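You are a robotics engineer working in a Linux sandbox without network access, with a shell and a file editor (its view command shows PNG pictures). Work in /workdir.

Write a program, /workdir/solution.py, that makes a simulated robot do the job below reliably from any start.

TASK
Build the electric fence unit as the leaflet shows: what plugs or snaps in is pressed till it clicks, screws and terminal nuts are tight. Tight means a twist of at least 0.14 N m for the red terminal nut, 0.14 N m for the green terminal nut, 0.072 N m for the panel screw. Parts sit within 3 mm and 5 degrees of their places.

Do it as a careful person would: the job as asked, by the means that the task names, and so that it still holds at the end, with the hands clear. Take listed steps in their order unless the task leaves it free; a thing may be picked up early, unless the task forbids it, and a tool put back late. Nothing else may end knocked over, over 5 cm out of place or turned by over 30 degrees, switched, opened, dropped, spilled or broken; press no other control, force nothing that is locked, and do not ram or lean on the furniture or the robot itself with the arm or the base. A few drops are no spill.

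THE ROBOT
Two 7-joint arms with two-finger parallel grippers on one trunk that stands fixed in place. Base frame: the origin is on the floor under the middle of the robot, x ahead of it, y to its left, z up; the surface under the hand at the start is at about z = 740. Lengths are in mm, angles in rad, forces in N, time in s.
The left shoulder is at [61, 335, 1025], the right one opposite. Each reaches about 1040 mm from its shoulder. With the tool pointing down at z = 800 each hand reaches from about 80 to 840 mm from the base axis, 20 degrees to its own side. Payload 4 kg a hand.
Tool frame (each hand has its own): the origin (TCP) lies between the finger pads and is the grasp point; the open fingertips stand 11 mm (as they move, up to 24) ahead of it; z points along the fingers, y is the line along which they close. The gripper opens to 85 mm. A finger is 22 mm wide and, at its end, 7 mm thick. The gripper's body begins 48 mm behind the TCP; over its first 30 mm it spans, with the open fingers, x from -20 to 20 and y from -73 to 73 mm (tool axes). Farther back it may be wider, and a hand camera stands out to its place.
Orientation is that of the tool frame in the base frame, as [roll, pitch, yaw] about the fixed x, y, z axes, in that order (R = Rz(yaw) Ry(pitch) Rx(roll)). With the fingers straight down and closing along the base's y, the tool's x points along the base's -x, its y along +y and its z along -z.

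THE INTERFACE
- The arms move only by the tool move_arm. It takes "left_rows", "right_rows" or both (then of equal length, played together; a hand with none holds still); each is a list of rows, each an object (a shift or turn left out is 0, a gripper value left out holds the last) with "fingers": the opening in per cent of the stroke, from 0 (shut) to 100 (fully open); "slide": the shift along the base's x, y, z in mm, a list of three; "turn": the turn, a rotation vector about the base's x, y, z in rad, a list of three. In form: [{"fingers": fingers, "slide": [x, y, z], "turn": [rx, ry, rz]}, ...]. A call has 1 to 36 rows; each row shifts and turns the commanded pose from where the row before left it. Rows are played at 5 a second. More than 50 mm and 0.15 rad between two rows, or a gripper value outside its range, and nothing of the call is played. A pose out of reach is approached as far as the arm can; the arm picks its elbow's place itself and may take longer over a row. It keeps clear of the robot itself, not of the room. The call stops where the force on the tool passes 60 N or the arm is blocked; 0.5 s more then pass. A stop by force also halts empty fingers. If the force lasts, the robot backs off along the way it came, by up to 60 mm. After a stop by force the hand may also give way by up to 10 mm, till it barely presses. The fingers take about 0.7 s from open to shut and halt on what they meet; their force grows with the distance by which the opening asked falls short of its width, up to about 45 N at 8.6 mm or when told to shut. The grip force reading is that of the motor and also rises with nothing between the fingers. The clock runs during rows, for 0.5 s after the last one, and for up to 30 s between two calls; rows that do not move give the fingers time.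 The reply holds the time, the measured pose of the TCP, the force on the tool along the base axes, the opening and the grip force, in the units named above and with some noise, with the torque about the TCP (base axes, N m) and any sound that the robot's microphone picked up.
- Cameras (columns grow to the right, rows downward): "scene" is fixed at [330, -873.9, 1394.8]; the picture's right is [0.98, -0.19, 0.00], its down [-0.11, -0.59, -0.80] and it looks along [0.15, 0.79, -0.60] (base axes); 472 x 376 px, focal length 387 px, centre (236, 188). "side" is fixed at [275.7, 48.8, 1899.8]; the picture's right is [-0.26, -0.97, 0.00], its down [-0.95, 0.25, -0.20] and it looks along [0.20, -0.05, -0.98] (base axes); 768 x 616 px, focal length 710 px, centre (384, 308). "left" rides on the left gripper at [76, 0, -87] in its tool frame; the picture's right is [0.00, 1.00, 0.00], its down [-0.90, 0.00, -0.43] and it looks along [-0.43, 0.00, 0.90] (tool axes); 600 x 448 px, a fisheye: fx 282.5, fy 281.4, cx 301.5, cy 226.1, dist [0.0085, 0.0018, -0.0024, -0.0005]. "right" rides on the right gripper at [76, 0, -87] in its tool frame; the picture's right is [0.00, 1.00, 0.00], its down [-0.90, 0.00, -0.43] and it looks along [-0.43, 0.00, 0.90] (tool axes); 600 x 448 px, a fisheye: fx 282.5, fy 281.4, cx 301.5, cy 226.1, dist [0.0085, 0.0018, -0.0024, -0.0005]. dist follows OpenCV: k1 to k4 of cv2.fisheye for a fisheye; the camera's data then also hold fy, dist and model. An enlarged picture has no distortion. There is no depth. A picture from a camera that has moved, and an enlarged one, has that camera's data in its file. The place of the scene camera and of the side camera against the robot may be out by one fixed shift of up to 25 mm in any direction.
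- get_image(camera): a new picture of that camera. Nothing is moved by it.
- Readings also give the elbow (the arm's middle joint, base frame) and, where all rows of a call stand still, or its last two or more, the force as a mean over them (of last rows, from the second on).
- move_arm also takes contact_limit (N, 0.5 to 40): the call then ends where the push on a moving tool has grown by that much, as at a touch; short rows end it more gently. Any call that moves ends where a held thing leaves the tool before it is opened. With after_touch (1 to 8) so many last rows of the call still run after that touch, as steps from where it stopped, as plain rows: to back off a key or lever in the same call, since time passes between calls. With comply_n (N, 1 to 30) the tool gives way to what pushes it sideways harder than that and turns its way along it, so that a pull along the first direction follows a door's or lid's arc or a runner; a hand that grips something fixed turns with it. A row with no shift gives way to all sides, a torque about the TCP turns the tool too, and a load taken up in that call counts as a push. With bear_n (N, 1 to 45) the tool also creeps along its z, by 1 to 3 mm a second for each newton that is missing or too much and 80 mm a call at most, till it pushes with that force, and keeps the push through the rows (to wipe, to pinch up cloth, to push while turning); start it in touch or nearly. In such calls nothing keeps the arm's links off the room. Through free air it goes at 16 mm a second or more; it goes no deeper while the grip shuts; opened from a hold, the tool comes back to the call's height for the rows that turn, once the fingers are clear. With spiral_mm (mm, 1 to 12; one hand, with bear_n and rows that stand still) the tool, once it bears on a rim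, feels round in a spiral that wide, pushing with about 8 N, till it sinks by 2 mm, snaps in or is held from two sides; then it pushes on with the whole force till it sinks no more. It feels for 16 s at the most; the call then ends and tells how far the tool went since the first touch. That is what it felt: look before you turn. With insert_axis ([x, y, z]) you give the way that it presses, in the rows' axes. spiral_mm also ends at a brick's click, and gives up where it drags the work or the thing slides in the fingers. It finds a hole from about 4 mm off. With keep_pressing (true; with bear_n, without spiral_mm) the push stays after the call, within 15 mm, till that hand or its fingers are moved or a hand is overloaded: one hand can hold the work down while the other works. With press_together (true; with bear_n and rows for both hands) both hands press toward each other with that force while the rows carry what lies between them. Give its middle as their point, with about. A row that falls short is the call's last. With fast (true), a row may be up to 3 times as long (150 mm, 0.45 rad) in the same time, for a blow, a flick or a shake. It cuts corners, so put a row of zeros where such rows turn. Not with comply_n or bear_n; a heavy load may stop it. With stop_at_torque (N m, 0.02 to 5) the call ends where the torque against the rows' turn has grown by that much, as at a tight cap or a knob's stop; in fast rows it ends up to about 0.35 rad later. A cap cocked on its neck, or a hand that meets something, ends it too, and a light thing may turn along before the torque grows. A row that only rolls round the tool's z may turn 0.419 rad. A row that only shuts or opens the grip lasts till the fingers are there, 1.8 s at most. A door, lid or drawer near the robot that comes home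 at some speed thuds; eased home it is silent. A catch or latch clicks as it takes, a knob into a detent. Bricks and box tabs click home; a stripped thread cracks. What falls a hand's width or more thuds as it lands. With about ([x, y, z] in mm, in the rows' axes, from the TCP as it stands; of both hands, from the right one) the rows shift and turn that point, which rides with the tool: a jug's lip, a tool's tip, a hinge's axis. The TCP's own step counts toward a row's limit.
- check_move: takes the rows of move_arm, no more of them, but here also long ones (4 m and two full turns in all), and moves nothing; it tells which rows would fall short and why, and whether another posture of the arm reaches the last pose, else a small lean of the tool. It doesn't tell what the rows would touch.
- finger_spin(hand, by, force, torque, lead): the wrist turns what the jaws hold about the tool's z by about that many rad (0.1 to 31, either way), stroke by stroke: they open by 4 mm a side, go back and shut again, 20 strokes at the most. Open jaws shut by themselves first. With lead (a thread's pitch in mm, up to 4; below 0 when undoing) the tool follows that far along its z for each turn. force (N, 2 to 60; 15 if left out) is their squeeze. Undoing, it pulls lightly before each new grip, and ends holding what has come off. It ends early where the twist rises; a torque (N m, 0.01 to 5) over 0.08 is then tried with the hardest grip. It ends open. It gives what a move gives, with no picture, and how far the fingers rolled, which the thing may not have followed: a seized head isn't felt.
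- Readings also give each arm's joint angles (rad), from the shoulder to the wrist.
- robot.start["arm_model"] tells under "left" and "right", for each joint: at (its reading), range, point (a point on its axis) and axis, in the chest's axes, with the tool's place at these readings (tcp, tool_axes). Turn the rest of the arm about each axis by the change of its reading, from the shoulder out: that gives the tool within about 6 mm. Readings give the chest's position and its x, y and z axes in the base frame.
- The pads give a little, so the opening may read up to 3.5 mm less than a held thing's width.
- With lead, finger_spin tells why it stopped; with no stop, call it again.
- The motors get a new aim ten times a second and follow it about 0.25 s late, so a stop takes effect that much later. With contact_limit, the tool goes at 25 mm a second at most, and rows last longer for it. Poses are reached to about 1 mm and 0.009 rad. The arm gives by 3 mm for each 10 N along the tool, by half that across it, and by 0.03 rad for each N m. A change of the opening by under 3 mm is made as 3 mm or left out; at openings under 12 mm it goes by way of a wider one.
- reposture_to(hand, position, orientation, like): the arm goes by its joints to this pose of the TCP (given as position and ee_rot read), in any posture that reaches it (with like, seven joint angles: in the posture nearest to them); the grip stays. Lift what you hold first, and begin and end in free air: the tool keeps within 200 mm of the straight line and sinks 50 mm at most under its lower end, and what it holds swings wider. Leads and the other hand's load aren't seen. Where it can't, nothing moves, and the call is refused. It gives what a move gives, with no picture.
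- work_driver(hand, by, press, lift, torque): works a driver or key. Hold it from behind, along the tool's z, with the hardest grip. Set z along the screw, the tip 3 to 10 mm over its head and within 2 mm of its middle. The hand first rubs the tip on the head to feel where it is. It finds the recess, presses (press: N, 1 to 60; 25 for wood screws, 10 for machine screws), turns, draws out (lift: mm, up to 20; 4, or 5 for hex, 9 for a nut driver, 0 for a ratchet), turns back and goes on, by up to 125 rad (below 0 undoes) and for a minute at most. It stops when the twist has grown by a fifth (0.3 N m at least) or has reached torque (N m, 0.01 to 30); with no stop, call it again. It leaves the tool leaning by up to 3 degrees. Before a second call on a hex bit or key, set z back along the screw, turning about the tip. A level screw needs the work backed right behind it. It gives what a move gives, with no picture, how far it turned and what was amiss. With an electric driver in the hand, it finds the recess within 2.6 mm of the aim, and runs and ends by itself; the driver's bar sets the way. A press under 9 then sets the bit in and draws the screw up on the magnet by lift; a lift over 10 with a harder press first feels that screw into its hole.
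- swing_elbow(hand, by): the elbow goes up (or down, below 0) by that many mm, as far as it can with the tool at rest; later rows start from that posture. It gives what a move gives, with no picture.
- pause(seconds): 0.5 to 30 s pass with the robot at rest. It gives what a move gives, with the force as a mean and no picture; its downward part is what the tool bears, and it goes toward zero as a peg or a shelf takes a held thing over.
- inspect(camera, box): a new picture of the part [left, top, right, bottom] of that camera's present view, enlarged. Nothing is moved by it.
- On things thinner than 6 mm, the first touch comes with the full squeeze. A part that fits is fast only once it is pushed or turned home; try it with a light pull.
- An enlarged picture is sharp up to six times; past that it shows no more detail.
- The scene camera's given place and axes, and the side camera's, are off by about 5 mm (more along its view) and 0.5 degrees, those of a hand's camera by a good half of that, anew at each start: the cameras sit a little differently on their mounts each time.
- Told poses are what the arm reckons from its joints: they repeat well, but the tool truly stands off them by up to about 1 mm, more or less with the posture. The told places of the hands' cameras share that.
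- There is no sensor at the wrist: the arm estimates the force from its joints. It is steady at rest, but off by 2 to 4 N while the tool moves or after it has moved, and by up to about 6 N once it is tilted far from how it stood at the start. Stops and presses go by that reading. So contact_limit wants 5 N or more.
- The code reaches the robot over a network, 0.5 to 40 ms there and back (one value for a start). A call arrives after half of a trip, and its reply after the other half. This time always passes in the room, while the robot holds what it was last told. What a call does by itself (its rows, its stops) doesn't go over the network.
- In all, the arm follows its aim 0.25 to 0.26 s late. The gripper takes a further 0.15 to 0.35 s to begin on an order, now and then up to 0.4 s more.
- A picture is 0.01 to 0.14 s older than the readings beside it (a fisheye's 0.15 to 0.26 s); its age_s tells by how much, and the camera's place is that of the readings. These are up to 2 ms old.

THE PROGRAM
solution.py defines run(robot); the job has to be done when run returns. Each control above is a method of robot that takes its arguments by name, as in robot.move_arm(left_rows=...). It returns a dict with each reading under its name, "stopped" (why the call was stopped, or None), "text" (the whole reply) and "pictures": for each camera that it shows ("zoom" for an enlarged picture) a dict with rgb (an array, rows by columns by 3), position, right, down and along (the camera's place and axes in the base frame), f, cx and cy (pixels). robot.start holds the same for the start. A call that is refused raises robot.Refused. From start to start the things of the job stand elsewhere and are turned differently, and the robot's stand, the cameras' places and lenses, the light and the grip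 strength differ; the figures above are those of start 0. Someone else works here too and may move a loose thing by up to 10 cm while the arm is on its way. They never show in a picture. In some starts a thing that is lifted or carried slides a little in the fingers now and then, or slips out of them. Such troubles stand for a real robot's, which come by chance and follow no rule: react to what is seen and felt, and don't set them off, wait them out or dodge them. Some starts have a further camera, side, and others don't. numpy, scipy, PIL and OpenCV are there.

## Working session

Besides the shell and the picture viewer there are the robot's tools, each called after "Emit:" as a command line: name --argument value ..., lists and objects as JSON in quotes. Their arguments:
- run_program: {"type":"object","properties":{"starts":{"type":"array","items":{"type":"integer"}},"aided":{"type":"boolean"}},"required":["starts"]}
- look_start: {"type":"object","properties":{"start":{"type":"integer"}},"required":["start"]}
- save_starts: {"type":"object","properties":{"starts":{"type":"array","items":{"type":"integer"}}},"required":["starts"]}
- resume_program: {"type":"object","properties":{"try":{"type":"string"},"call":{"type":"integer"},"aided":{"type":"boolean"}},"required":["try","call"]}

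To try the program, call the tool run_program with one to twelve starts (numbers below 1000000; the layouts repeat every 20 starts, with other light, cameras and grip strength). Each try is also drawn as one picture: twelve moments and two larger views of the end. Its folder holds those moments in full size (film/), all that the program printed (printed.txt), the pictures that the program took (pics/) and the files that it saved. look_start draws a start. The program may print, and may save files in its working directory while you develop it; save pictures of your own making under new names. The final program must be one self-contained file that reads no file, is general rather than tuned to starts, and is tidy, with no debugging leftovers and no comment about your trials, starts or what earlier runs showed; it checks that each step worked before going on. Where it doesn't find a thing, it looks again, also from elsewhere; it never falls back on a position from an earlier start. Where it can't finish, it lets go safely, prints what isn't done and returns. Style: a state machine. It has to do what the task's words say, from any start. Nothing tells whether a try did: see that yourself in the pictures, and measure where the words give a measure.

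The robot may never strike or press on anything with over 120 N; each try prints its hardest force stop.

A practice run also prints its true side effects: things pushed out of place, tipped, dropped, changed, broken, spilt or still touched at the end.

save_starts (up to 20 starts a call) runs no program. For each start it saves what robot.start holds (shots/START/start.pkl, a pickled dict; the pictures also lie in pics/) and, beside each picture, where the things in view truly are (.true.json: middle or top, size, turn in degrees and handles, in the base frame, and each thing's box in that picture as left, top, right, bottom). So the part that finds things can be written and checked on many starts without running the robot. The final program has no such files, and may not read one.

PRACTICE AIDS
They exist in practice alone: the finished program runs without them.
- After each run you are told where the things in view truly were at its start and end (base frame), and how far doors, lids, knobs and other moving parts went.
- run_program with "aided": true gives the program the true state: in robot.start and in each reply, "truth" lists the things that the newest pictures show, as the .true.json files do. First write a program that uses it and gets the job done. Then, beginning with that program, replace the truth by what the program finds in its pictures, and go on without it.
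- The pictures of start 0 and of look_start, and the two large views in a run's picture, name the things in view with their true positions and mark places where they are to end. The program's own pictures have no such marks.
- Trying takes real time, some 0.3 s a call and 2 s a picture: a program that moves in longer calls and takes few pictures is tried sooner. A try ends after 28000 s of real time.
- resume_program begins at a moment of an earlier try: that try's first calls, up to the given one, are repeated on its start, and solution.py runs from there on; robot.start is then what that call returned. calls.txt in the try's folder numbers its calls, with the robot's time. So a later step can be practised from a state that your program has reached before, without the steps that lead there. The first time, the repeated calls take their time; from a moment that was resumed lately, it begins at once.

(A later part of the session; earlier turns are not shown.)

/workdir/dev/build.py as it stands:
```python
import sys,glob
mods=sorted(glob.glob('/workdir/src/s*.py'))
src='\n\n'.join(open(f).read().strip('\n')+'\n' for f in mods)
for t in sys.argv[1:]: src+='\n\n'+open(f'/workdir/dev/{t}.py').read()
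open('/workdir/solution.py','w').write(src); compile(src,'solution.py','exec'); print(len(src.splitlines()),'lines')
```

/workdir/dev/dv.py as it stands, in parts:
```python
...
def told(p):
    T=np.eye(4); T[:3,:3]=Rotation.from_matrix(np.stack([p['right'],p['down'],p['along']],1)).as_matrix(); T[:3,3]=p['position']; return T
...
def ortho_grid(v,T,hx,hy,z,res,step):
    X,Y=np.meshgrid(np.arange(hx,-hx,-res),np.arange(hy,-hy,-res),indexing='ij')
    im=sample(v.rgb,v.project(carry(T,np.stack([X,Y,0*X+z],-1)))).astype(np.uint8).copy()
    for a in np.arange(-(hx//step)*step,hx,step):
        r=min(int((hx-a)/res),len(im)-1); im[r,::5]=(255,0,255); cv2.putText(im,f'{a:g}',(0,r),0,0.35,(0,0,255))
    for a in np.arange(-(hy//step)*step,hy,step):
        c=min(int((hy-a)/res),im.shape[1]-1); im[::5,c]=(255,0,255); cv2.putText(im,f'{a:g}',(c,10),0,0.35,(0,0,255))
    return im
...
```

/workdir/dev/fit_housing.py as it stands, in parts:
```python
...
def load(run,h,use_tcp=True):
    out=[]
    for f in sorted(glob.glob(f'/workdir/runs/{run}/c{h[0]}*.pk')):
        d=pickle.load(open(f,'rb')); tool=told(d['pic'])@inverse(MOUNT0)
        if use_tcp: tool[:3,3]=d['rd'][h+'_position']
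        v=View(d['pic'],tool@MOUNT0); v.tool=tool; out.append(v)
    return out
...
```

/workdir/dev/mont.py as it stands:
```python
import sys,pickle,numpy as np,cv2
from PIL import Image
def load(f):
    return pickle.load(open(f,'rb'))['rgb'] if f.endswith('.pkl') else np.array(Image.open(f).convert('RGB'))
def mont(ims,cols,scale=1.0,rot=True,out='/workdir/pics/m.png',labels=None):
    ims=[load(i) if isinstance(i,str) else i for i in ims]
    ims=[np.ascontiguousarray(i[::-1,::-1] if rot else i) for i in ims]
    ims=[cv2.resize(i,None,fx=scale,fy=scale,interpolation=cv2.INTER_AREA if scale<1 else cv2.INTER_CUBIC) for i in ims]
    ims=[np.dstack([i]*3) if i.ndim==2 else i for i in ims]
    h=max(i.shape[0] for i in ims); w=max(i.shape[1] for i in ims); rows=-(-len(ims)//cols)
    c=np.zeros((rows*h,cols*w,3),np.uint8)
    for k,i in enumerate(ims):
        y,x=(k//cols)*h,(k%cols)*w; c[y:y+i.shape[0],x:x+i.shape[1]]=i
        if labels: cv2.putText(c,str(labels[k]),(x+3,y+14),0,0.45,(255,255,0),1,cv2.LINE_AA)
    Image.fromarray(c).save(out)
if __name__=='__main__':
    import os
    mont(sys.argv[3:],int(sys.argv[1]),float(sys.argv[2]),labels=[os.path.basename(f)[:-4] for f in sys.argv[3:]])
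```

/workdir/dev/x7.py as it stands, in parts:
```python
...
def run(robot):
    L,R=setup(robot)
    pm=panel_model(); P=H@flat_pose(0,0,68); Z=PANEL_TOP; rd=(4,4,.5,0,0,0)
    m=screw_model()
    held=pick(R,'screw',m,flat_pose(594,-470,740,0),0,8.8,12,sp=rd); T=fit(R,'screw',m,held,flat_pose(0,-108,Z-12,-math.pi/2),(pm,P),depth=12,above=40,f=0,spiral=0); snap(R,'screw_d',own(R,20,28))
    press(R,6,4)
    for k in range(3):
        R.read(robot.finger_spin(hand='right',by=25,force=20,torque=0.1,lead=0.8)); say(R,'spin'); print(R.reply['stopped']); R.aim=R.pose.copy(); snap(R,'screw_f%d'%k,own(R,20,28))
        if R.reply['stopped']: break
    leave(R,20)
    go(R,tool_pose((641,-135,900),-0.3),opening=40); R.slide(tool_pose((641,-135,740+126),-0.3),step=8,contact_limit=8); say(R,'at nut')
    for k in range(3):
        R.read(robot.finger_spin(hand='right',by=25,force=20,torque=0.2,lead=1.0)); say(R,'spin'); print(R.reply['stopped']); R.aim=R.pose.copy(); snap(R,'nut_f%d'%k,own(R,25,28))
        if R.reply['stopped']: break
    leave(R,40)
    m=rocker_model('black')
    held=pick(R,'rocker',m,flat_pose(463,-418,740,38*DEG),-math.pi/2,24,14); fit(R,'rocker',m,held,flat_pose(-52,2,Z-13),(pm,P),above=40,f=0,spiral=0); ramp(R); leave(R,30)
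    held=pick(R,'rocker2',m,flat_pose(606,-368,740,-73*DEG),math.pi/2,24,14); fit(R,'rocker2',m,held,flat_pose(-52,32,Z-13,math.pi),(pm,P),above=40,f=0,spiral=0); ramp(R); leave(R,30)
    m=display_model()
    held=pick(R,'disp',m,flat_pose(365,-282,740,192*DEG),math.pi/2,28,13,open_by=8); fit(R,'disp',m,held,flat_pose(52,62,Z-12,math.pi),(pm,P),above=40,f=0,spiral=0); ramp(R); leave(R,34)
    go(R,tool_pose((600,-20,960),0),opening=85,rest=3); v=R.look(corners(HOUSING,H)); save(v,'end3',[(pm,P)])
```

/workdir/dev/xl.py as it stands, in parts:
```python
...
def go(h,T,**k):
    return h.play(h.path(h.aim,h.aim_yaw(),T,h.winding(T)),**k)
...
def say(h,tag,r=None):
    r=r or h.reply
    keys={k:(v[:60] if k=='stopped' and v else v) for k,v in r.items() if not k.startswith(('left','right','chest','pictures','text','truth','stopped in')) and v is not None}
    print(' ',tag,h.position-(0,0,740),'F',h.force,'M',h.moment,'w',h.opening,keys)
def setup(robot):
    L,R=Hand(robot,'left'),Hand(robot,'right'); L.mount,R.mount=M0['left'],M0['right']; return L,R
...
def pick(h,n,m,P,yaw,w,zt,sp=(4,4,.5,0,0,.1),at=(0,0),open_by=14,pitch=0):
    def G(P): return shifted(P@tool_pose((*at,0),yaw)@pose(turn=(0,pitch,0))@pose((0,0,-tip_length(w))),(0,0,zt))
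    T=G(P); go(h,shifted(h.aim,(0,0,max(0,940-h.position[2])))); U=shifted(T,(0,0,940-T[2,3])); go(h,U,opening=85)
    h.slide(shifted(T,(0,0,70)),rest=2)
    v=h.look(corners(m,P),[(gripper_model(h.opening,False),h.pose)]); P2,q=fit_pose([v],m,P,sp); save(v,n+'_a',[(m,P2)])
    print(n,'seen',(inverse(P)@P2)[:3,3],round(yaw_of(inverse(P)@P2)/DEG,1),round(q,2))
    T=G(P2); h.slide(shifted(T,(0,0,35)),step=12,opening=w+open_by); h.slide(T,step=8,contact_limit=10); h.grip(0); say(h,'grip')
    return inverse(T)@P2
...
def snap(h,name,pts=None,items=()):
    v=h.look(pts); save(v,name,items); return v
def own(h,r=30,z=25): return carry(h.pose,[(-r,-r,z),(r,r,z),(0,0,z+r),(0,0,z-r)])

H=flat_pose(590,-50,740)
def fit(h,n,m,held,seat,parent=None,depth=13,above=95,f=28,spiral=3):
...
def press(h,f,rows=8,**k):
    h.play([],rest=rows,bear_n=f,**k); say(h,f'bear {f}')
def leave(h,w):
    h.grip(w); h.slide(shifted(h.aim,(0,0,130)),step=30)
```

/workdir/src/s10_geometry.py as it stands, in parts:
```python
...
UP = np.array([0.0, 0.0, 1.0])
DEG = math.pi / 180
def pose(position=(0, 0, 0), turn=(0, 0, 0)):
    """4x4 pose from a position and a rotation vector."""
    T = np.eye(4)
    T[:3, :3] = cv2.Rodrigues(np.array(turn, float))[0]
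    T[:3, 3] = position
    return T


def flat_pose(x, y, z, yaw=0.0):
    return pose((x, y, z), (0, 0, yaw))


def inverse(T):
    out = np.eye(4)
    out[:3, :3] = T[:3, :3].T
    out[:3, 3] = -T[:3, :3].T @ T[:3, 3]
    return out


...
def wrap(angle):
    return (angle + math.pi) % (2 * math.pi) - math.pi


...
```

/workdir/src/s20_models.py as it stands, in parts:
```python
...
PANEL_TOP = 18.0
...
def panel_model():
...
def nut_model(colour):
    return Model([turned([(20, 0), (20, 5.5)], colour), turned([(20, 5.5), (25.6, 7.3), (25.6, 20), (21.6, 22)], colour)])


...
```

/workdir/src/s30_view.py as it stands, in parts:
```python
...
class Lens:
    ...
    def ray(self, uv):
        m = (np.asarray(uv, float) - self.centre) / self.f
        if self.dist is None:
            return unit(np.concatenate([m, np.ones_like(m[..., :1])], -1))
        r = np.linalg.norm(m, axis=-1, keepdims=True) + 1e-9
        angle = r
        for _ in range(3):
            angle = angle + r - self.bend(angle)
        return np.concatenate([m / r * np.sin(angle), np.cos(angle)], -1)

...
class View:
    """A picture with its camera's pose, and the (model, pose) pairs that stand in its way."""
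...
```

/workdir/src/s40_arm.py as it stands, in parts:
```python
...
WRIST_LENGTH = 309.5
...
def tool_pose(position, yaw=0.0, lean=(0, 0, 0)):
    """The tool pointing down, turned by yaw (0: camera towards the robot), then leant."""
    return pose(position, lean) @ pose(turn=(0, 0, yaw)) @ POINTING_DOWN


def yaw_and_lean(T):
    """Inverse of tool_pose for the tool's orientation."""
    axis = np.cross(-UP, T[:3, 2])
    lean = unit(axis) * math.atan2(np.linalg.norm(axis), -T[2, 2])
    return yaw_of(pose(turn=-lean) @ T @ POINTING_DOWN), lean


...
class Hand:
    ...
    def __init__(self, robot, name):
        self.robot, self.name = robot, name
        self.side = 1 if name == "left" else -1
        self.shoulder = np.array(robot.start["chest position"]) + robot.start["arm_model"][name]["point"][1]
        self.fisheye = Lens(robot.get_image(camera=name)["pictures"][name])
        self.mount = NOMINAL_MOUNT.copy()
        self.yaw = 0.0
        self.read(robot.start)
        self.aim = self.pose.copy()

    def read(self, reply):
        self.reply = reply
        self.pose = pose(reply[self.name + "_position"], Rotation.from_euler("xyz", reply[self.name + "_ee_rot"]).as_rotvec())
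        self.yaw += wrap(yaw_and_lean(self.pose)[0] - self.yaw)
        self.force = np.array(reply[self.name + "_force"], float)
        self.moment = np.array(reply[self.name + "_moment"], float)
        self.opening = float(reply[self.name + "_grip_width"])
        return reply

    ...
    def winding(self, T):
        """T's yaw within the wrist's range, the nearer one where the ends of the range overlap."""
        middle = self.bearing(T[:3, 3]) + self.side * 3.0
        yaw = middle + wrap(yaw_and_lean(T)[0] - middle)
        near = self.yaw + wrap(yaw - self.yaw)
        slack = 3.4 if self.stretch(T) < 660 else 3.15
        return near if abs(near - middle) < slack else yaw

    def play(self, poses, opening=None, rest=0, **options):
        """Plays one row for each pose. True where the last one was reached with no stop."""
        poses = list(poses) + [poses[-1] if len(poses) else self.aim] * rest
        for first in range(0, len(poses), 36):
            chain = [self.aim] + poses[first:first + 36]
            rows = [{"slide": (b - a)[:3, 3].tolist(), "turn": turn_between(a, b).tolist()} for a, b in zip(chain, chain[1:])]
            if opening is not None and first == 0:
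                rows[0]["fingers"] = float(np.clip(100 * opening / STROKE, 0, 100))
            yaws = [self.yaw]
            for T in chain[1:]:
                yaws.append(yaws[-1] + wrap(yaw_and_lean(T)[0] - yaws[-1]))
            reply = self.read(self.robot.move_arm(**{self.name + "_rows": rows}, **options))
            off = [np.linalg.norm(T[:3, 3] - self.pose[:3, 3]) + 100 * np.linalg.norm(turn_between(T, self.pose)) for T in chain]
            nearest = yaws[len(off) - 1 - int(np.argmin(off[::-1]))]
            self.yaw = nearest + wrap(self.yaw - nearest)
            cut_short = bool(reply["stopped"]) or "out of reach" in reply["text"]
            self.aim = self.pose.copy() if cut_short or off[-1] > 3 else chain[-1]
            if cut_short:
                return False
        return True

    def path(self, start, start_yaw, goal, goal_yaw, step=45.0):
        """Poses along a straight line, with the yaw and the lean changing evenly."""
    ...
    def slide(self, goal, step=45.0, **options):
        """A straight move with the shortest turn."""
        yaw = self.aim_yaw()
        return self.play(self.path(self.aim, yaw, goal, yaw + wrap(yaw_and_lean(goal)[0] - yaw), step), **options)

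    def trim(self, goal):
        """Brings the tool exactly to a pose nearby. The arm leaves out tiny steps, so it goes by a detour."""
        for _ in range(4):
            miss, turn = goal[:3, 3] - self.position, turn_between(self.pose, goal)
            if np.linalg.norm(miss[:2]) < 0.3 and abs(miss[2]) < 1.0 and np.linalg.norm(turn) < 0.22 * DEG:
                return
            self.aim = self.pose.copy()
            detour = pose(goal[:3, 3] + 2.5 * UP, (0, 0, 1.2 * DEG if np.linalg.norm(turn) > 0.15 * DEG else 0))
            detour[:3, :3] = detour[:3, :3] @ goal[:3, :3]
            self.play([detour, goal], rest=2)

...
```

Emit:
resume_program --try "015_start0" --call 312

```text
start 0: the program ran to its end; ended at 645 s after 13 calls; force stops 0; side effects: fe screw0 is still touched; picture: runs/016_start0/film.png
truly, at the start (base frame, mm): battery pack middle [439.0, 191.0, 767.0], turned 95.0 degrees; pulse capacitor middle [723.0, 9.0, 764.0], turned 47.0 degrees; pulse transformer middle [665.0, -491.0, 766.0], turned -16.0 degrees; round siren middle [413.0, -490.0, 758.0], turned -80.0 degrees; control board middle [418.0, 337.0, 756.0], turned 69.0 degrees; fence unit panel middle [648.0, 346.0, 766.0], turned -47.0 degrees; plug-in relay middle [474.0, -225.0, 754.0], turned -34.0 degrees; red fuse middle [415.0, -275.0, 759.0], turned -90.0 degrees; yellow fuse middle [415.0, -315.0, 759.0], turned -90.0 degrees; panel screw middle [594.0, -470.0, 748.0], turned -163.0 degrees; rocker switch middle [619.0, -423.0, 752.0], turned 12.0 degrees; rocker switch middle [606.0, -368.0, 752.0], turned -163.0 degrees; rocker switch middle [462.0, -178.0, 752.0], turned -90.0 degrees; rocker switch middle [463.0, -418.0,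 752.0], turned 128.0 degrees; voltage display middle [365.0, -282.0, 750.0], turned 102.0 degrees; pulse lamp middle [573.0, -222.0, 752.0], turned 73.0 degrees
truly, at the end (base frame, mm): battery pack middle [630.0, 19.0, 777.0], turned 90.0 degrees; pulse capacitor middle [723.0, 9.0, 764.0], turned 47.0 degrees; round siren middle [551.0, -118.0, 768.0], turned -110.0 degrees; control board middle [551.0, -14.0, 784.0], turned -90.0 degrees; fence unit panel middle [591.0, -50.0, 834.0], turned -90.0 degrees; plug-in relay middle [551.0, 20.0, 786.0], turned -89.0 degrees; panel screw middle [590.0, -319.0, 939.0], turned 153.0 degrees; panel screw middle [513.0, -205.0, 748.0], turned 155.0 degrees; rocker switch middle [619.0, -423.0, 752.0], turned 12.0 degrees; rocker switch middle [606.0, -368.0, 752.0], turned -163.0 degrees; rocker switch middle [462.0, -178.0, 752.0], turned -90.0 degrees; rocker switch middle [463.0, -418.0, 752.0], turned 128.0 degrees; voltage display middle [365.0, -282.0, 750.0], turned 102.0 degrees; pulse lamp middle [539.0, -144.0, 829.0], turned 73.0 degrees; rate knob middle [539.0, -96.0, 837.0], turned -57.0 degrees; red terminal nut middle [659.0, -221.0, 750.0], turned 2.0 degrees
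175.5], [288.3, 306.4, 352.7], [448.3, 177.7, 316.9], [531.3, 114.6, 297.8], [531.3, 114.5, 130.3]], 'axis': [[0.0, 0.0, -1.0], [0.1298, 0.9915, 0.0], [0.547, -0.0716, 0.834], [0.5364, 0.7949, -0.2835], [0.7843, -0.5936, -0.1806], [0.6035, 0.7974, 0.0002], [0.0004, -0.0001, -1.0]], 'slides': [False, False, False, False, False, False, False], 'tcp': [531.3, 114.5, -11.7], 'tool_axes': [[-1.0, -0.0008, -0.0004], [-0.0008, 1.0, -0.0001], [0.0004, -0.0001, -1.0]]}, 'right': {'at': [-0.75712, 0.53704, -1.41913, 1.44845, 0.52953, 1.59698, 2.51991], 'range': [[-3.05433, 3.05433], [-2.19911, 2.19911], [-3.05433, 3.05433], [0.03491, 2.53073], [-3.05433, 3.05433], [-2.04204, 2.04204], [-3.05433, 3.05433]], 'point': [[60.0, -330.0, -128.4], [56.3, -333.9, 0.0], [130.2, -412.5, 180.8], [205.1, -482.0, 364.8], [371.3, -356.3, 373.9], [457.3, -294.5, 376.8], [457.4, -294.1, 209.4]], 'axis': [[0.0, 0.0, 1.0], [0.6868, 0.7268, 0.0], [-0.3718, 0.3514, -0.8592], [-0.5136, 0.6932, 0.5057], [-0.8129, -0.5818, -0.0282], [-0.582, 0.8132, 0.0009], [-0.0012, -0.0019, 1.0]], 'slides': [False, False, False, False, False, False, False], 'tcp': [457.5, -293.8, 67.3], 'tool_axes': [[-1.0, 0.0006, -0.0012], [0.0006, 1.0, 0.0019], [0.0012, 0.0019, -1.0]]}}}
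[0.365, 1.204, 1.494, 1.429, -1.203, 1.552, -2.098] [432.9, -198.9, 1170.0]
  35 [ 593.6 -470.4   71.5] F [-0.3  0.3 -0.9] M [-0.09  0.08  0.29] w 22.8 {'time': 632.8, 'stops so far': '2, the hardest at 69 N'}
  down [ 594.  -470.8   36.5] F [-0.5  0.8 -0.3] M [-0.03 -0.16  0.25] w 22.8 {'time': 634.8, 'stops so far': '2, the hardest at 69 N'}
  trim [ 592.8 -470.2   36.7] F [ 0.   0.4 -1.4] M [0.19 0.09 0.11] w 22.8 {'time': 640.1, 'stops so far': '2, the hardest at 69 N'}
  grip [ 592.8 -470.2   36.7] F [-0.1  0.3 -1.3] M [0.22 0.09 0.11] w 8.8 {'time': 641.5, 'stops so far': '2, the hardest at 69 N'}
  up [ 592.5 -470.7  236.9] F [-0.4  0.8 -0.4] M [0.01 0.09 0.16] w 8.8 {'time': 643.2, 'stops so far': '2, the hardest at 69 N'}
  over [ 589.7 -319.4  227.9] F [-0.2 -0.5  0.1] M [ 0.26 -0.12  0.08] w 8.8 {'time': 645.2, 'stops so far': '2, the hardest at 69 N'}
n: row 6 (row 6: joint 6, 7 at its end (1 is at the shoulder); short by 5.0 mm and 0.017 rad)
right joints allow a turn about the tool's z of: [0.0, -6.283]
chest position: [-0.1, 0.1, 1024.8]
chest axes: [[1.0, 0.0001, 0.0], [-0.0001, 1.0, 0.0], [0.0, 0.0, 1.0]]
stops so far: 2, the hardest at 69 N [0.606, 1.283, 2.004, 1.337, -1.368, 2.051, -3.058] [401.0, -111.1, 1139.0]
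```

```bash
cd /workdir
python3 - <<'EOF'
s=open('src/s40_arm.py').read()
s=s.replace("self.aim = self.pose.copy() if cut_short or off[-1] > 3 else chain[-1]","self.aim = self.pose.copy()")
s=s.replace("for _ in range(4):\n            miss","for _ in range(3):\n            miss").replace("< 0.3 and abs","< 0.4 and abs").replace("goal[:3, 3] + 2.5 * UP","goal[:3, 3] + (0, 1.5, 3)")
open('src/s40_arm.py','w').write(s)
s=open('dev/xl.py').read()
s=s.replace("'truth','stopped in')","'truth','stopped in','arm_model','stops so')")
s+='''
def elbow(h):
    h.read(h.robot.swing_elbow(hand=h.name,by=300)); h.aim=h.pose.copy(); say(h,'elbow'); print(h.reply[h.name+'_joint angles'],h.reply[h.name+'_elbow'])
'''
open('dev/xl.py','w').write(s)
s=open('dev/x7.py').read()
s=s.replace("held=pick(R,'screw',m,flat_pose(594,-470,740,0),0,8.8,12,sp=rd);","elbow(R); held=inverse(tool_pose((0,0,12+24.8),0));")
s=s.replace("leave(R,20)","leave(R,20); print(R.reply['right_joint angles'],R.reply['right_elbow']); elbow(R)").replace("leave(R,40)","leave(R,40); elbow(R)")
open('dev/x7.py','w').write(s)
EOF
python3 dev/build.py xl x7; tail -1 runs/016_start0/calls.txt
```

```text
684 lines
325 645.2 s move_arm
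```

Emit:
resume_program --try "016_start0" --call 325

```text
start 0: the program crashed; ended at 649 s after 10 calls; force stops 0; side effects: fe screw0 is still touched; picture: runs/017_start0/film.png
truly, at the start (base frame, mm): battery pack middle [439.0, 191.0, 767.0], turned 95.0 degrees; pulse capacitor middle [723.0, 9.0, 764.0], turned 47.0 degrees; pulse transformer middle [665.0, -491.0, 766.0], turned -16.0 degrees; round siren middle [413.0, -490.0, 758.0], turned -80.0 degrees; control board middle [418.0, 337.0, 756.0], turned 69.0 degrees; fence unit panel middle [648.0, 346.0, 766.0], turned -47.0 degrees; plug-in relay middle [474.0, -225.0, 754.0], turned -34.0 degrees; red fuse middle [415.0, -275.0, 759.0], turned -90.0 degrees; yellow fuse middle [415.0, -315.0, 759.0], turned -90.0 degrees; panel screw middle [594.0, -470.0, 748.0], turned -163.0 degrees; rocker switch middle [619.0, -423.0, 752.0], turned 12.0 degrees; rocker switch middle [606.0, -368.0, 752.0], turned -163.0 degrees; rocker switch middle [462.0, -178.0, 752.0], turned -90.0 degrees; rocker switch middle [463.0, -418.0, 752.0], turned 128.0 degrees; voltage display middle [365.0, -282.0, 750.0], turned 102.0 degrees; pulse lamp middle [573.0, -222.0, 752.0], turned 73.0 degrees
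truly, at the end (base frame, mm): battery pack middle [630.0, 19.0, 777.0], turned 90.0 degrees; pulse capacitor middle [723.0, 9.0, 764.0], turned 47.0 degrees; control board middle [551.0, -14.0, 784.0], turned -90.0 degrees; fence unit panel middle [591.0, -50.0, 834.0], turned -90.0 degrees; plug-in relay middle [551.0, 20.0, 786.0], turned -89.0 degrees; panel screw middle [588.0, -316.0, 929.0], turned 152.0 degrees; panel screw middle [513.0, -205.0, 748.0], turned 155.0 degrees; rocker switch middle [619.0, -423.0, 752.0], turned 12.0 degrees; rocker switch middle [606.0, -368.0, 752.0], turned -163.0 degrees; rocker switch middle [462.0, -178.0, 752.0], turned -90.0 degrees; rocker switch middle [463.0, -418.0, 752.0], turned 128.0 degrees; voltage display middle [365.0, -282.0, 750.0], turned 102.0 degrees; pulse lamp middle [539.0, -144.0, 829.0], turned 73.0 degrees; rate knob middle [539.0, -96.0, 837.0], turned -57.0 degrees; red terminal nut middle [659.0, -221.0, 750.0], turned 2.0 degrees; green terminal nut middle [641.0, -135.0, 843.0], turned -141.0 degrees
  elbow [ 590.  -319.6  227.7] F [-1.3 -0.5 -1. ] M [ 0.28 -0.2   0.16] w 8.8 {'time': 646.1}
[0.606, 1.283, 2.004, 1.335, -1.367, 2.049, -3.06] [401.0, -111.0, 1139.0]
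  in hand [ 0.73 -0.37 -0.27] [-0.51 -1.82 -0.18] 0.82
  parent [590.52 -50.71 808.6 ] -0.03 0.87
  goal [ 590.5  -159.16  111.68]
Traceback (most recent call last):
  File "solution.py", line 668, in run
    elbow(R); held=inverse(tool_pose((0,0,12+24.8),0)); T=fit(R,'screw',m,held,flat_pose(0,-108,Z-12,-math.pi/2),(pm,P),depth=12,above=40,f=0,spiral=0); snap(R,'screw_d',own(R,20,28))
                                                          ~~~^^^^^^^^^^^^^^^^^^^^^^^^^^^^^^^^^^^^^^^^^^^^^^^^^^^^^^^^^^^^^^^^^^^^^^^^^^^^^^^^^^^^^^^^^^
  File "solution.py", line 646, in fit
    h.slide(shifted(T,(0,0,depth+5)),step=15,rest=1); h.trim(shifted(T,(0,0,depth+5))); say(h,'over'); h.aim=h.pose.copy(); h.slide(shifted(h.aim,(0,0,-depth-10)),step=3,contact_limit=6); say(h,'touch')
                                                      ~~~~~~^^^^^^^^^^^^^^^^^^^^^^^^^^
  File "solution.py", line 577, in trim
    self.play([detour, goal], rest=2)
    ~~~~~~~~~^^^^^^^^^^^^^^^^^^^^^^^^
  File "solution.py", line 541, in play
    reply = self.read(self.robot.move_arm(**{self.name + "_rows": rows}, **options))
                      ~~~~~~~~~~~~~~~~~~~^^^^^^^^^^^^^^^^^^^^^^^^^^^^^^^^^^^^^^^^^^
Refused: row 1 steps farther than a row can; nothing moved
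```

```bash
cd /workdir
python3 - <<'EOF'
s=open('src/s40_arm.py').read()
s=s.replace("""        self.yaw += wrap(yaw_and_lean(self.pose)[0] - self.yaw)
""","""        self.elbow = np.array(reply[self.name + "_elbow"], float)
        forearm = self.position - WRIST_LENGTH * self.pose[:3, 2] - self.elbow
        wound = math.atan2(forearm[1], forearm[0]) + self.side * (math.pi - reply[self.name + "_joint angles"][6])
        self.yaw = wound + wrap(yaw_and_lean(self.pose)[0] - wound)
""")
a=s.index("            yaws = [self.yaw]"); b=s.index("            cut_short")
s=s[:a]+"""            reply = self.read(self.robot.move_arm(**{self.name + "_rows": rows}, **options))
"""+s[b:]
open('src/s40_arm.py','w').write(s)
s=open('dev/x7.py').read()
s=s.replace("elbow(R); held=inv","R.play(R.path(R.aim,R.yaw,tool_pose((560,-320,980),-3),-3.0)); elbow(R); held=inv")
open('dev/x7.py','w').write(s)
EOF
python3 dev/build.py xl x7
```

```text
681 lines
```

Emit:
resume_program --try "016_start0" --call 325

```text
start 0: the program ran to its end; ended at 988 s after 103 calls; force stops 0; side effects: none; picture: runs/018_start0/film.png
truly, at the start (base frame, mm): battery pack middle [439.0, 191.0, 767.0], turned 95.0 degrees; pulse capacitor middle [723.0, 9.0, 764.0], turned 47.0 degrees; pulse transformer middle [665.0, -491.0, 766.0], turned -16.0 degrees; round siren middle [413.0, -490.0, 758.0], turned -80.0 degrees; control board middle [418.0, 337.0, 756.0], turned 69.0 degrees; fence unit panel middle [648.0, 346.0, 766.0], turned -47.0 degrees; plug-in relay middle [474.0, -225.0, 754.0], turned -34.0 degrees; red fuse middle [415.0, -275.0, 759.0], turned -90.0 degrees; yellow fuse middle [415.0, -315.0, 759.0], turned -90.0 degrees; panel screw middle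 [594.0, -470.0, 748.0], turned -163.0 degrees; rocker switch middle [619.0, -423.0, 752.0], turned 12.0 degrees; rocker switch middle [606.0, -368.0, 752.0], turned -163.0 degrees; rocker switch middle [462.0, -178.0, 752.0], turned -90.0 degrees; rocker switch middle [463.0, -418.0, 752.0], turned 128.0 degrees; voltage display middle [365.0, -282.0, 750.0], turned 102.0 degrees; pulse lamp middle [573.0, -222.0, 752.0], turned 73.0 degrees
truly, at the end (base frame, mm): battery pack middle [630.0, 19.0, 777.0], turned 90.0 degrees; pulse capacitor middle [723.0, 9.0, 764.0], turned 47.0 degrees; control board middle [551.0, -14.0, 784.0], turned -90.0 degrees; fence unit panel middle [591.0, -50.0, 834.0], turned -90.0 degrees; plug-in relay middle [551.0, 20.0, 786.0], turned -89.0 degrees; panel screw middle [591.0, -157.0, 823.0], turned 98.0 degrees; rocker switch middle [619.0, -423.0, 752.0], turned 12.0 degrees; rocker switch middle [539.0, -18.0, 826.0], turned 90.0 degrees; rocker switch middle [462.0, -178.0, 752.0], turned -90.0 degrees; rocker switch middle [539.0, -48.0, 826.0], turned 90.0 degrees; voltage display middle [643.0, 12.0, 826.0], turned 90.0 degrees; pulse lamp middle [539.0, -144.0, 829.0], turned 72.0 degrees; rate knob middle [539.0, -96.0, 837.0], turned -57.0 degrees; red terminal nut middle [659.0, -221.0, 750.0], turned 2.0 degrees; green terminal nut middle [641.0, -135.0, 842.0], turned -168.0 degrees; fence unit case middle [591.0, -49.0, 785.0], turned -90.0 degrees
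  parent [590.47 -50.22 808.22] -0.07 0.87
  goal [538.23 -47.62 111.85]
  over [537.8 -47.8 130.1] F [-1.1  0.4  0.3] M [-0.02 -0.18  0.3 ] w 24.0 {'time': 909.2}
  touch [538.3 -48.5 112.5] F [ 0.6 -0.2  1.3] M [0.18 0.1  0.42] w 24.0 {'stopped': 'stopped in row 8 (right hand): the force on the tool changed', 'time': 911.6}
  bear 9 [538.5 -48.4 112.3] F [ 0.3 -2.3  9.2] M [0.25 0.24 0.39] w 24.0 {'time': 912.9}
  bear 13 [538.6 -48.4 112.2] F [-0.5 -2.9 12.5] M [0.22 0.28 0.37] w 24.0 {'time': 914.2}
  bear 17 [538.6 -48.9 111.2] F [-2.5 -4.1 15.9] M [0.32 0.28 0.42] w 24.0 {'time': 915.5, 'heard': 'snap'}
rocker2 seen [ 0.18  0.67 -1.13] 0.2 0.78
  grip [ 606.8 -368.4   37.1] F [-0.5 -0.7  0.5] M [ 0.14 -0.05  0.25] w 24.0 {'time': 929.5}
  in hand [0.22 0.39 0.05] [-1.23 -0.51  0.48] 0.73
  parent [590.62 -50.18 808.23] -0.07 0.86
  goal [538.54 -16.9  111.7 ]
  over [538.4 -16.9 129.7] F [ 0.4 -0.1 -0.9] M [0.16 0.14 0.2 ] w 24.0 {'time': 941.5}
  touch [538.6 -17.7 112.7] F [-0.1 -1.   1.9] M [0.13 0.21 0.33] w 24.0 {'stopped': 'stopped in row 8 (right hand): the force on the tool changed', 'time': 943.6}
  bear 9 [538.9 -17.6 112.4] F [-2.8 -3.7  9.7] M [0.06 0.28 0.35] w 24.0 {'time': 944.9}
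  bear 13 [538.9 -17.6 112.3] F [-4.  -4.5 12.9] M [0.04 0.3  0.3 ] w 24.0 {'time': 946.2}
  bear 17 [538.9 -17.6 112.2] F [-4.9 -4.3 17.2] M [0.01 0.34 0.28] w 24.0 {'time': 947.6}
  bear 21 [538.8 -17.8 111.1] F [-5.7 -6.9 20.6] M [0.09 0.45 0.15] w 24.0 {'time': 948.9, 'heard': 'snap'}
disp seen [ 0.59 -0.04 -0.81] -0.1 0.94
  grip [ 364.9 -283.    36.2] F [ 1.  -1.  -0.1] M [0.2  0.13 0.09] w 28.0 {'time': 961.2}
  in hand [ 0.08  0.09 -0.67] [-0.21  0.03  0.12] 0.76
  parent [590.93 -50.06 808.26] -0.2 0.68
  goal [643.24  11.99 112.18]
  over [643.1  12.8 130.2] F [-0.2 -0.5 -0.9] M [0.05 0.1  0.15] w 28.0 {'time': 972.6}
  touch [643.7  11.6 122.5] F [-0.7 -2.2 -0.5] M [0.29 0.02 0.14] w 28.0 {'stopped': 'stopped in row 5 (right hand): the force on the tool changed', 'time': 974.2}
  bear 9 [643.7  11.2 121.7] F [-2.7 -3.6  9.4] M [0.06 0.11 0.26] w 28.0 {'time': 975.6}
  bear 13 [643.6  11.2 121.6] F [-4.  -4.4 13.2] M [0.02 0.14 0.26] w 28.0 {'time': 976.9}
  bear 17 [643.6  11.2 121.6] F [-5.3 -5.3 17. ] M [-0.01  0.21  0.28] w 28.0 {'time': 978.2}
  bear 21 [643.   11.  117.5] F [-1.9 -2.8  3.6] M [ 0.22 -0.28  0.17] w 28.0 {'time': 979.6}
  bear 25 [643.3  11.  110.8] F [-7.7 -6.9 25.6] M [-0.37  0.4   0.37] w 28.0 {'time': 980.9, 'heard': 'snap'}
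```

```bash
cd /workdir/runs/018_start0; sed -e "s/'stopped': 'stopped in row [0-9]* (.* hand): \(the force\|it sank\)[^']*'/\1/" printed.txt | cut -c1-300 | head -26; python3 ../../dev/mont.py 4 0.55 screw_b.png screw_d.png screw_f*.png nut_f*.png rocker_b.png rocker2_b.png end3.png
```

```text
  elbow [ 561.5 -319.6  239.6] F [-0.4 -0.2  0. ] M [0.14 0.14 0.01] w 8.8 {'time': 654.0}
[0.164, 0.513, 0.239, 1.398, -0.126, 1.25, 0.225] [266.0, -301.9, 1391.1]
  in hand [ 0.56 -0.09 -0.08] [ 0.5  -1.08  0.31] 0.84
  parent [590.59 -49.97 808.08] -0.04 0.92
  goal [ 590.93 -158.11  110.97]
  over [ 591.  -158.5  128.3] F [ 0.5 -0.6  0.3] M [0.32 0.15 0.05] w 8.8 {'time': 664.2}
  touch [ 590.7 -157.7  116.4] F [0.3 0.7 1.2] M [-0.01 -0.1   0.34] w 8.8 {the force, 'time': 666.1}
  bear 6 [ 590.7 -157.7  116.3] F [-1.2  0.   6. ] M [ 0.02 -0.07  0.33] w 8.8 {'time': 667.5}
  spin [ 590.5 -158.1  114.1] F [-0.9 -0.6 -0.6] M [ 0.07 -0.15  0.03] w 14.4 {'time': 730.8, 'fingers rolled': 17.279, 'strokes': 6}
None
  spin [ 590.9 -158.7  111.7] F [-0.7  0.8 -0.1] M [ 0.14 -0.09  0.08] w 14.4 {'time': 801.6, 'fingers rolled': 15.533, 'strokes': 6}
None
  spin [ 590.4 -158.4  111.1] F [-1.3 -0.4 -0.9] M [ 0.24 -0.19  0.08] w 14.4 {'stopped': 'the twist at the wrist rose to the torque asked for', 'time': 841.2, 'fingers rolled': 4.311, 'strokes': 4}
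the twist at the wrist rose to the torque asked for
[0.466, 0.639, 0.325, 1.185, -0.227, 1.342, -1.377] [288.0, -222.1, 1361.1]
  elbow [ 589.9 -157.9  240.9] F [-0.3 -1.6 -1. ] M [ 0.33 -0.02  0.27] w 20.4 {'time': 844.7}
[0.464, 0.641, 0.325, 1.183, -0.227, 1.344, -1.377] [288.6, -222.0, 1361.0]
  at nut [ 641.5 -135.7  125.3] F [-0.2 -0.7  0.4] M [0.2  0.21 0.32] w 40.4 {'time': 853.2}
  spin [ 640.6 -135.5  124.4] F [ 1.   0.  -1.3] M [0.14 0.21 0.14] w 38.8 {'stopped': 'the twist at the wrist rose to the torque asked for', 'time': 884.7, 'fingers rolled': 6.545, 'strokes': 4}
the twist at the wrist rose to the torque asked for
  elbow [ 640.5 -135.6  254.5] F [ 0.3  0.5 -1.2] M [0.06 0.15 0.06] w 38.8 {'time': 887.8}
[0.314, 0.78, -0.017, 0.857, 0.014, 1.496, -0.042] [342.9, -244.0, 1323.9]
rocker seen [-0.62 -0.24 -1.13] -0.2 0.68
  grip [ 462.9 -419.3   37.3] F [ 0.3 -0.3 -0.5] M [0.05 0.12 0.23] w 24.0 {'time': 898.2}
  in hand [-0.31  0.45 -0.11] [1.47 0.83 0.64] 0.76
  parent [590.47 -50.22 808.22] -0.07 0.87
```

View /workdir/pics/m.png

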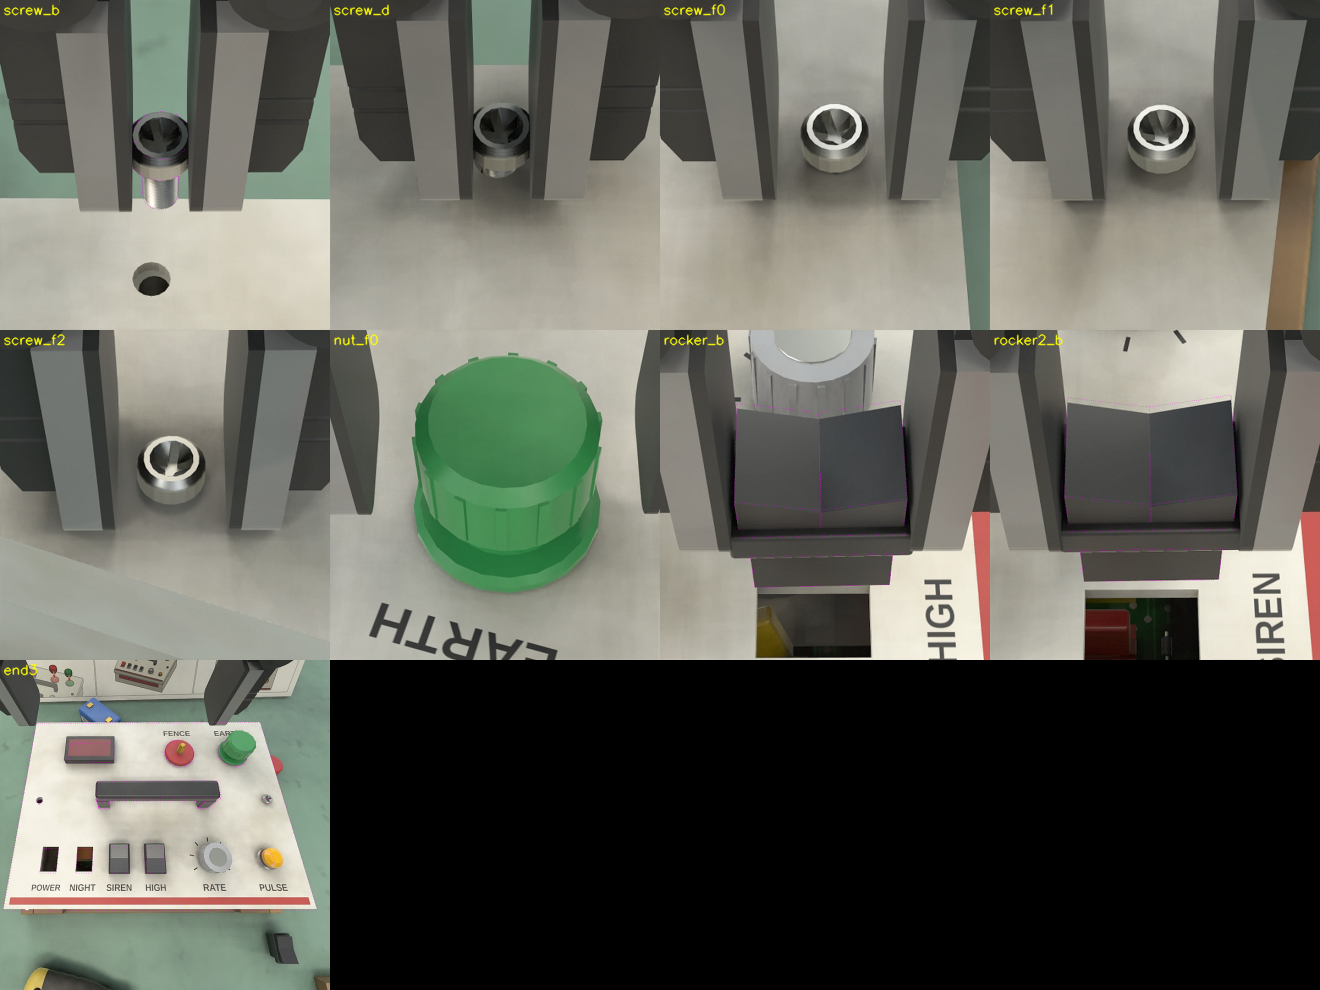

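```bash
cd /workdir
tail -1 runs/018_start0/calls.txt; cat > dev/x9.py <<'EOF'
def spin(R,robot,**k):
    R.read(robot.finger_spin(hand='right',**k)); R.aim=R.pose.copy(); say(R,'spin %s'%k['torque']); print('    lean',yaw_and_lean(R.pose)[1]/DEG,R.reply['right_joint angles'])
def run(robot):
    L,R=setup(robot)
    pm=panel_model(); P=H@flat_pose(0,0,68); Z=PANEL_TOP; rd=(4,4,.5,0,0,0)
    m=nut_model('red')
    held=pick(R,'nut',m,flat_pose(659,-221,740,0),math.pi/2,25.6,9,sp=rd,pitch=-8*DEG); fit(R,'nut',m,held,flat_pose(50,-30,Z+2.5,math.pi/2),(pm,P),depth=18,above=40,f=0,spiral=0); press(R,6,4)
    print('    lean',yaw_and_lean(R.pose)[1]/DEG)
    for k in range(4):
        spin(R,robot,by=31,force=20,torque=0.2,lead=1.0); snap(R,'nut_f%d'%k,own(R,25,28))
        if R.reply['stopped']: break
    leave(R,40)
    go(R,tool_pose((641,-135,900),-3),opening=40); R.slide(tool_pose((641,-135.3,740+123),-3),step=8,contact_limit=8)
    for t in (0.2,0.28,0.4,0.55,0.8):
        spin(R,robot,by=2.5,force=20,torque=t,lead=1.0)
        if 'heard' in R.reply: break
    leave(R,40)
    go(R,tool_pose((591,-158,900),-3),opening=20); R.slide(tool_pose((590.6,-158.2,740+112),-3),step=8,contact_limit=8)
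    for t in (0.1,0.14,0.2,0.28,0.4):
        spin(R,robot,by=2.5,force=20,torque=t,lead=.8)
        if 'heard' in R.reply: break
    leave(R,40)
EOF
python3 dev/build.py xl x9
```

```text
428 987.9 s inspect
678 lines
```

Emit:
resume_program --try "018_start0" --call 428

```text
start 0: the program ran to its end; ended at 1379 s after 46 calls; force stops 0; side effects: none; picture: runs/019_start0/film.png
truly, at the start (base frame, mm): battery pack middle [439.0, 191.0, 767.0], turned 95.0 degrees; pulse capacitor middle [723.0, 9.0, 764.0], turned 47.0 degrees; pulse transformer middle [665.0, -491.0, 766.0], turned -16.0 degrees; round siren middle [413.0, -490.0, 758.0], turned -80.0 degrees; control board middle [418.0, 337.0, 756.0], turned 69.0 degrees; fence unit panel middle [648.0, 346.0, 766.0], turned -47.0 degrees; plug-in relay middle [474.0, -225.0, 754.0], turned -34.0 degrees; red fuse middle [415.0, -275.0, 759.0], turned -90.0 degrees; yellow fuse middle [415.0, -315.0, 759.0], turned -90.0 degrees; panel screw middle [594.0, -470.0, 748.0], turned -163.0 degrees; rocker switch middle [619.0, -423.0, 752.0], turned 12.0 degrees; rocker switch middle [606.0, -368.0, 752.0], turned -163.0 degrees; rocker switch middle [462.0, -178.0, 752.0], turned -90.0 degrees; rocker switch middle [463.0, -418.0, 752.0], turned 128.0 degrees; voltage display middle [365.0, -282.0, 750.0], turned 102.0 degrees; pulse lamp middle [573.0, -222.0, 752.0], turned 73.0 degrees
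truly, at the end (base frame, mm): battery pack middle [630.0, 19.0, 777.0], turned 90.0 degrees; pulse capacitor middle [723.0, 9.0, 764.0], turned 47.0 degrees; control board middle [551.0, -14.0, 784.0], turned -90.0 degrees; fence unit panel middle [591.0, -50.0, 834.0], turned -90.0 degrees; plug-in relay middle [551.0, 20.0, 786.0], turned -89.0 degrees; panel screw middle [590.0, -157.0, 823.0], turned 82.0 degrees; panel screw middle [513.0, -205.0, 748.0], turned 155.0 degrees; rocker switch middle [619.0, -423.0, 752.0], turned 12.0 degrees; rocker switch middle [539.0, -18.0, 826.0], turned 90.0 degrees; rocker switch middle [462.0, -178.0, 752.0], turned -90.0 degrees; rocker switch middle [539.0, -48.0, 826.0], turned 90.0 degrees; voltage display middle [643.0, 12.0, 826.0], turned 90.0 degrees; pulse lamp middle [538.0, -144.0, 829.0], turned 72.0 degrees; rate knob middle [539.0, -96.0, 837.0], turned -57.0 degrees; red terminal nut middle [641.0, -80.0, 842.0], turned 103.0 degrees; green terminal nut middle [640.0, -135.0, 842.0], turned -171.0 degrees
0.09  0.17] w 38.8 {'stopped': 'the twist at the wrist rose to the torque asked for', 'time': 1220.5, 'fingers rolled': 0.035, 'strokes': 2}
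    lean [ 0.09  0.23 -0.  ] [0.321, 0.874, 0.0, 1.094, -0.003, 1.175, -0.309]
  spin 0.28 [ 640.  -135.   123.1] F [0.6 0.2 0.8] M [0.15 0.13 0.3 ] w 38.0 {'stopped': 'the twist at the wrist rose to the torque asked for', 'time': 1232.9, 'fingers rolled': 0.035, 'strokes': 2}
    lean [ 0.23  0.13 -0.  ] [0.34, 0.874, 0.044, 1.096, -0.042, 1.175, -0.475]
  spin 0.4 [ 639.9 -134.7  123. ] F [-0.3 -1.3  0.9] M [ 0.23 -0.25  0.26] w 37.2 {'stopped': 'the twist at the wrist rose to the torque asked for', 'time': 1244.7, 'fingers rolled': 0.035, 'strokes': 2}
    lean [ 0.16  0.19 -0.  ] [0.358, 0.873, 0.082, 1.1, -0.072, 1.175, -0.614]
  spin 0.55 [ 640.3 -134.5  123. ] F [ 0.3 -1.  -0.3] M [0.51 0.04 0.25] w 38.0 {'stopped': 'the twist at the wrist rose to the torque asked for', 'time': 1262.8, 'fingers rolled': 1.431, 'strokes': 2}
    lean [ 0.35 -0.05  0.  ] [0.438, 0.876, 0.26, 1.108, -0.222, 1.182, -1.285]
  spin 0.8 [ 640.2 -133.7  122.8] F [-0.4 -0.1 -1.2] M [-0.03 -0.07  0.13] w 38.0 {'time': 1281.3, 'fingers rolled': 2.496, 'strokes': 3}
    lean [ 0.44 -0.39  0.  ] [0.478, 0.878, 0.34, 1.119, -0.288, 1.18, -1.613]
  spin 0.1 [ 590.6 -157.7  111.2] F [ 0.6 -0.7 -0.7] M [0.49 0.1  0.15] w 14.4 {'stopped': 'the twist at the wrist rose to the torque asked for', 'time': 1309.1, 'fingers rolled': 0.279, 'strokes': 2}
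    lean [ 0.3   0.18 -0.  ] [0.375, 0.766, 0.12, 1.365, -0.105, 1.018, -0.634]
  spin 0.14 [ 590.4 -157.7  111.2] F [ 0.  -0.1 -0.2] M [ 0.19 -0.2   0.27] w 14.4 {'stopped': 'the twist at the wrist rose to the torque asked for', 'time': 1321.0, 'fingers rolled': 0.035, 'strokes': 2}
    lean [ 0.5   0.12 -0.  ] [0.408, 0.766, 0.183, 1.372, -0.159, 1.018, -0.845]
  spin 0.2 [ 590.5 -157.9  110.9] F [-1.4 -0.2 -0.6] M [ 0.12 -0.29  0.31] w 15.2 {'time': 1339.4, 'fingers rolled': 2.496, 'strokes': 3}
    lean [ 0.55  0.43 -0.  ] [0.454, 0.775, 0.272, 1.37, -0.234, 1.033, -1.173]
  spin 0.28 [ 590.3 -157.8  110.9] F [ 0.4  0.  -0.7] M [-0.08 -0.08  0.17] w 14.4 {'time': 1358.6, 'fingers rolled': 2.496, 'strokes': 3}
    lean [ 0.38  0.15 -0.  ] [0.508, 0.782, 0.365, 1.375, -0.304, 1.04, -1.501]
  spin 0.4 [ 590.3 -158.1  110.9] F [ 0.6 -0.5 -0.7] M [0.15 0.13 0.18] w 14.8 {'time': 1375.5, 'fingers rolled': 2.496, 'strokes': 3}
    lean [ 0.58  0.19 -0.  ] [0.555, 0.794, 0.457, 1.379, -0.38, 1.058, -1.831]
```

```bash
cd /workdir/runs/019_start0; sed -e "s/'stopped': 'stopped in row [0-9]* (.* hand): \(the force\|it sank\)[^']*'/\1/" printed.txt | cut -c1-300 | head -18
```

```text
nut seen [ 0.23 -0.79 -0.41] -0.0 0.85
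  grip [ 659.1 -224.7   32.1] F [0.1 0.4 0.3] M [-0.1   0.09  0.29] w 26.0 {'time': 1003.2}
  in hand [ 0.03  0.6  -0.68] [ 1.27 -0.03  0.67] 0.76
  parent [591.11 -49.65 807.93] -0.17 0.77
  goal [644.27 -79.86 122.39]
  over [644.5 -79.5 145.7] F [-0.2  0.1 -0.8] M [ 0.1  -0.01  0.42] w 26.0 {'time': 1014.8}
  touch [643.9 -80.1 129.6] F [-0.7 -0.3  1.9] M [ 0.15 -0.06  0.31] w 26.0 {the force, 'time': 1017.0}
  bear 6 [643.9 -80.1 129.6] F [-1.9 -0.9  6.1] M [ 0.1  -0.03  0.32] w 26.0 {'time': 1018.3}
    lean [-0.   6.3  0. ]
  spin 0.2 [642.8 -80.3 127.7] F [-0.9 -0.7 -0.7] M [ 0.17 -0.26  0.14] w 39.2 {'time': 1082.1, 'fingers rolled': 15.184, 'strokes': 6}
    lean [ 0.26  6.31 -0.  ] [0.543, 1.04, 0.494, 0.789, -0.456, 1.496, -2.824]
  spin 0.2 [643.1 -80.  125.3] F [-0.9 -0.1 -0.2] M [ 0.19 -0.22  0.19] w 38.0 {'time': 1145.3, 'fingers rolled': 12.566, 'strokes': 5}
    lean [ 1.49  6.68 -0.  ] [0.525, 1.04, 0.468, 0.792, -0.456, 1.487, -2.827]
  spin 0.2 [643.2 -81.4 124.9] F [-0.2 -1.4 -1.4] M [0.32 0.1  0.12] w 38.4 {'stopped': 'the twist at the wrist rose to the torque asked for', 'time': 1200.5, 'fingers rolled': 8.762, 'strokes': 5}
    lean [ 1.94  6.04 -0.  ] [0.463, 1.011, 0.276, 0.82, -0.298, 1.429, -1.852]
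  spin 0.2 [ 640.1 -135.1  123. ] F [-0.8 -0.3 -0.2] M [ 0.24 -0.09  0.17] w 38.8 {'stopped': 'the twist at the wrist rose to the torque asked for', 'time': 1220.5, 'fingers rolled': 0.035, 'strokes': 2}
    lean [ 0.09  0.23 -0.  ] [0.321, 0.874, 0.0, 1.094, -0.003, 1.175, -0.309]
  spin 0.28 [ 640.  -135.   123.1] F [0.6 0.2 0.8] M [0.15 0.13 0.3 ] w 38.0 {'stopped': 'the twist at the wrist rose to the torque asked for', 'time': 1232.9, 'fingers rolled': 0.035, 'strokes': 2}
```

```bash
cd /workdir
cd dev; cat > t5.py <<'EOF'
from dv import *
import json
ims=[];lab=[]
for s in range(20):
    st=pickle.load(open(f'/workdir/shots/{s}/start.pkl','rb')); P=st['pictures']
    n='side' if 'side' in P else 'scene'
    v=View(P[n],told(P[n])); im=ortho_grid(v,flat_pose(650,0,740),450,750,0,4.6,1e4); ims.append(im)
    tr=[t for f in glob.glob(f'/workdir/shots/{s}/pics/*.true.json') for t in json.load(open(f))]
    rf=[t for t in tr if t['name']=='red fuse']
    lab.append(f"{s} {rf[0]['centre'][0]+175:.0f},{rf[0]['centre'][1]+225:.0f}" if rf else s)
mont(ims,4,1,False,labels=lab)
EOF
python3 t5.py
```

```text
Traceback (most recent call last):
  File "/workdir/dev/t5.py", line 9, in <module>
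    rf=[t for t in tr if t['name']=='red fuse']
                         ~^^^^^^^^
TypeError: string indices must be integers, not 'str'
```

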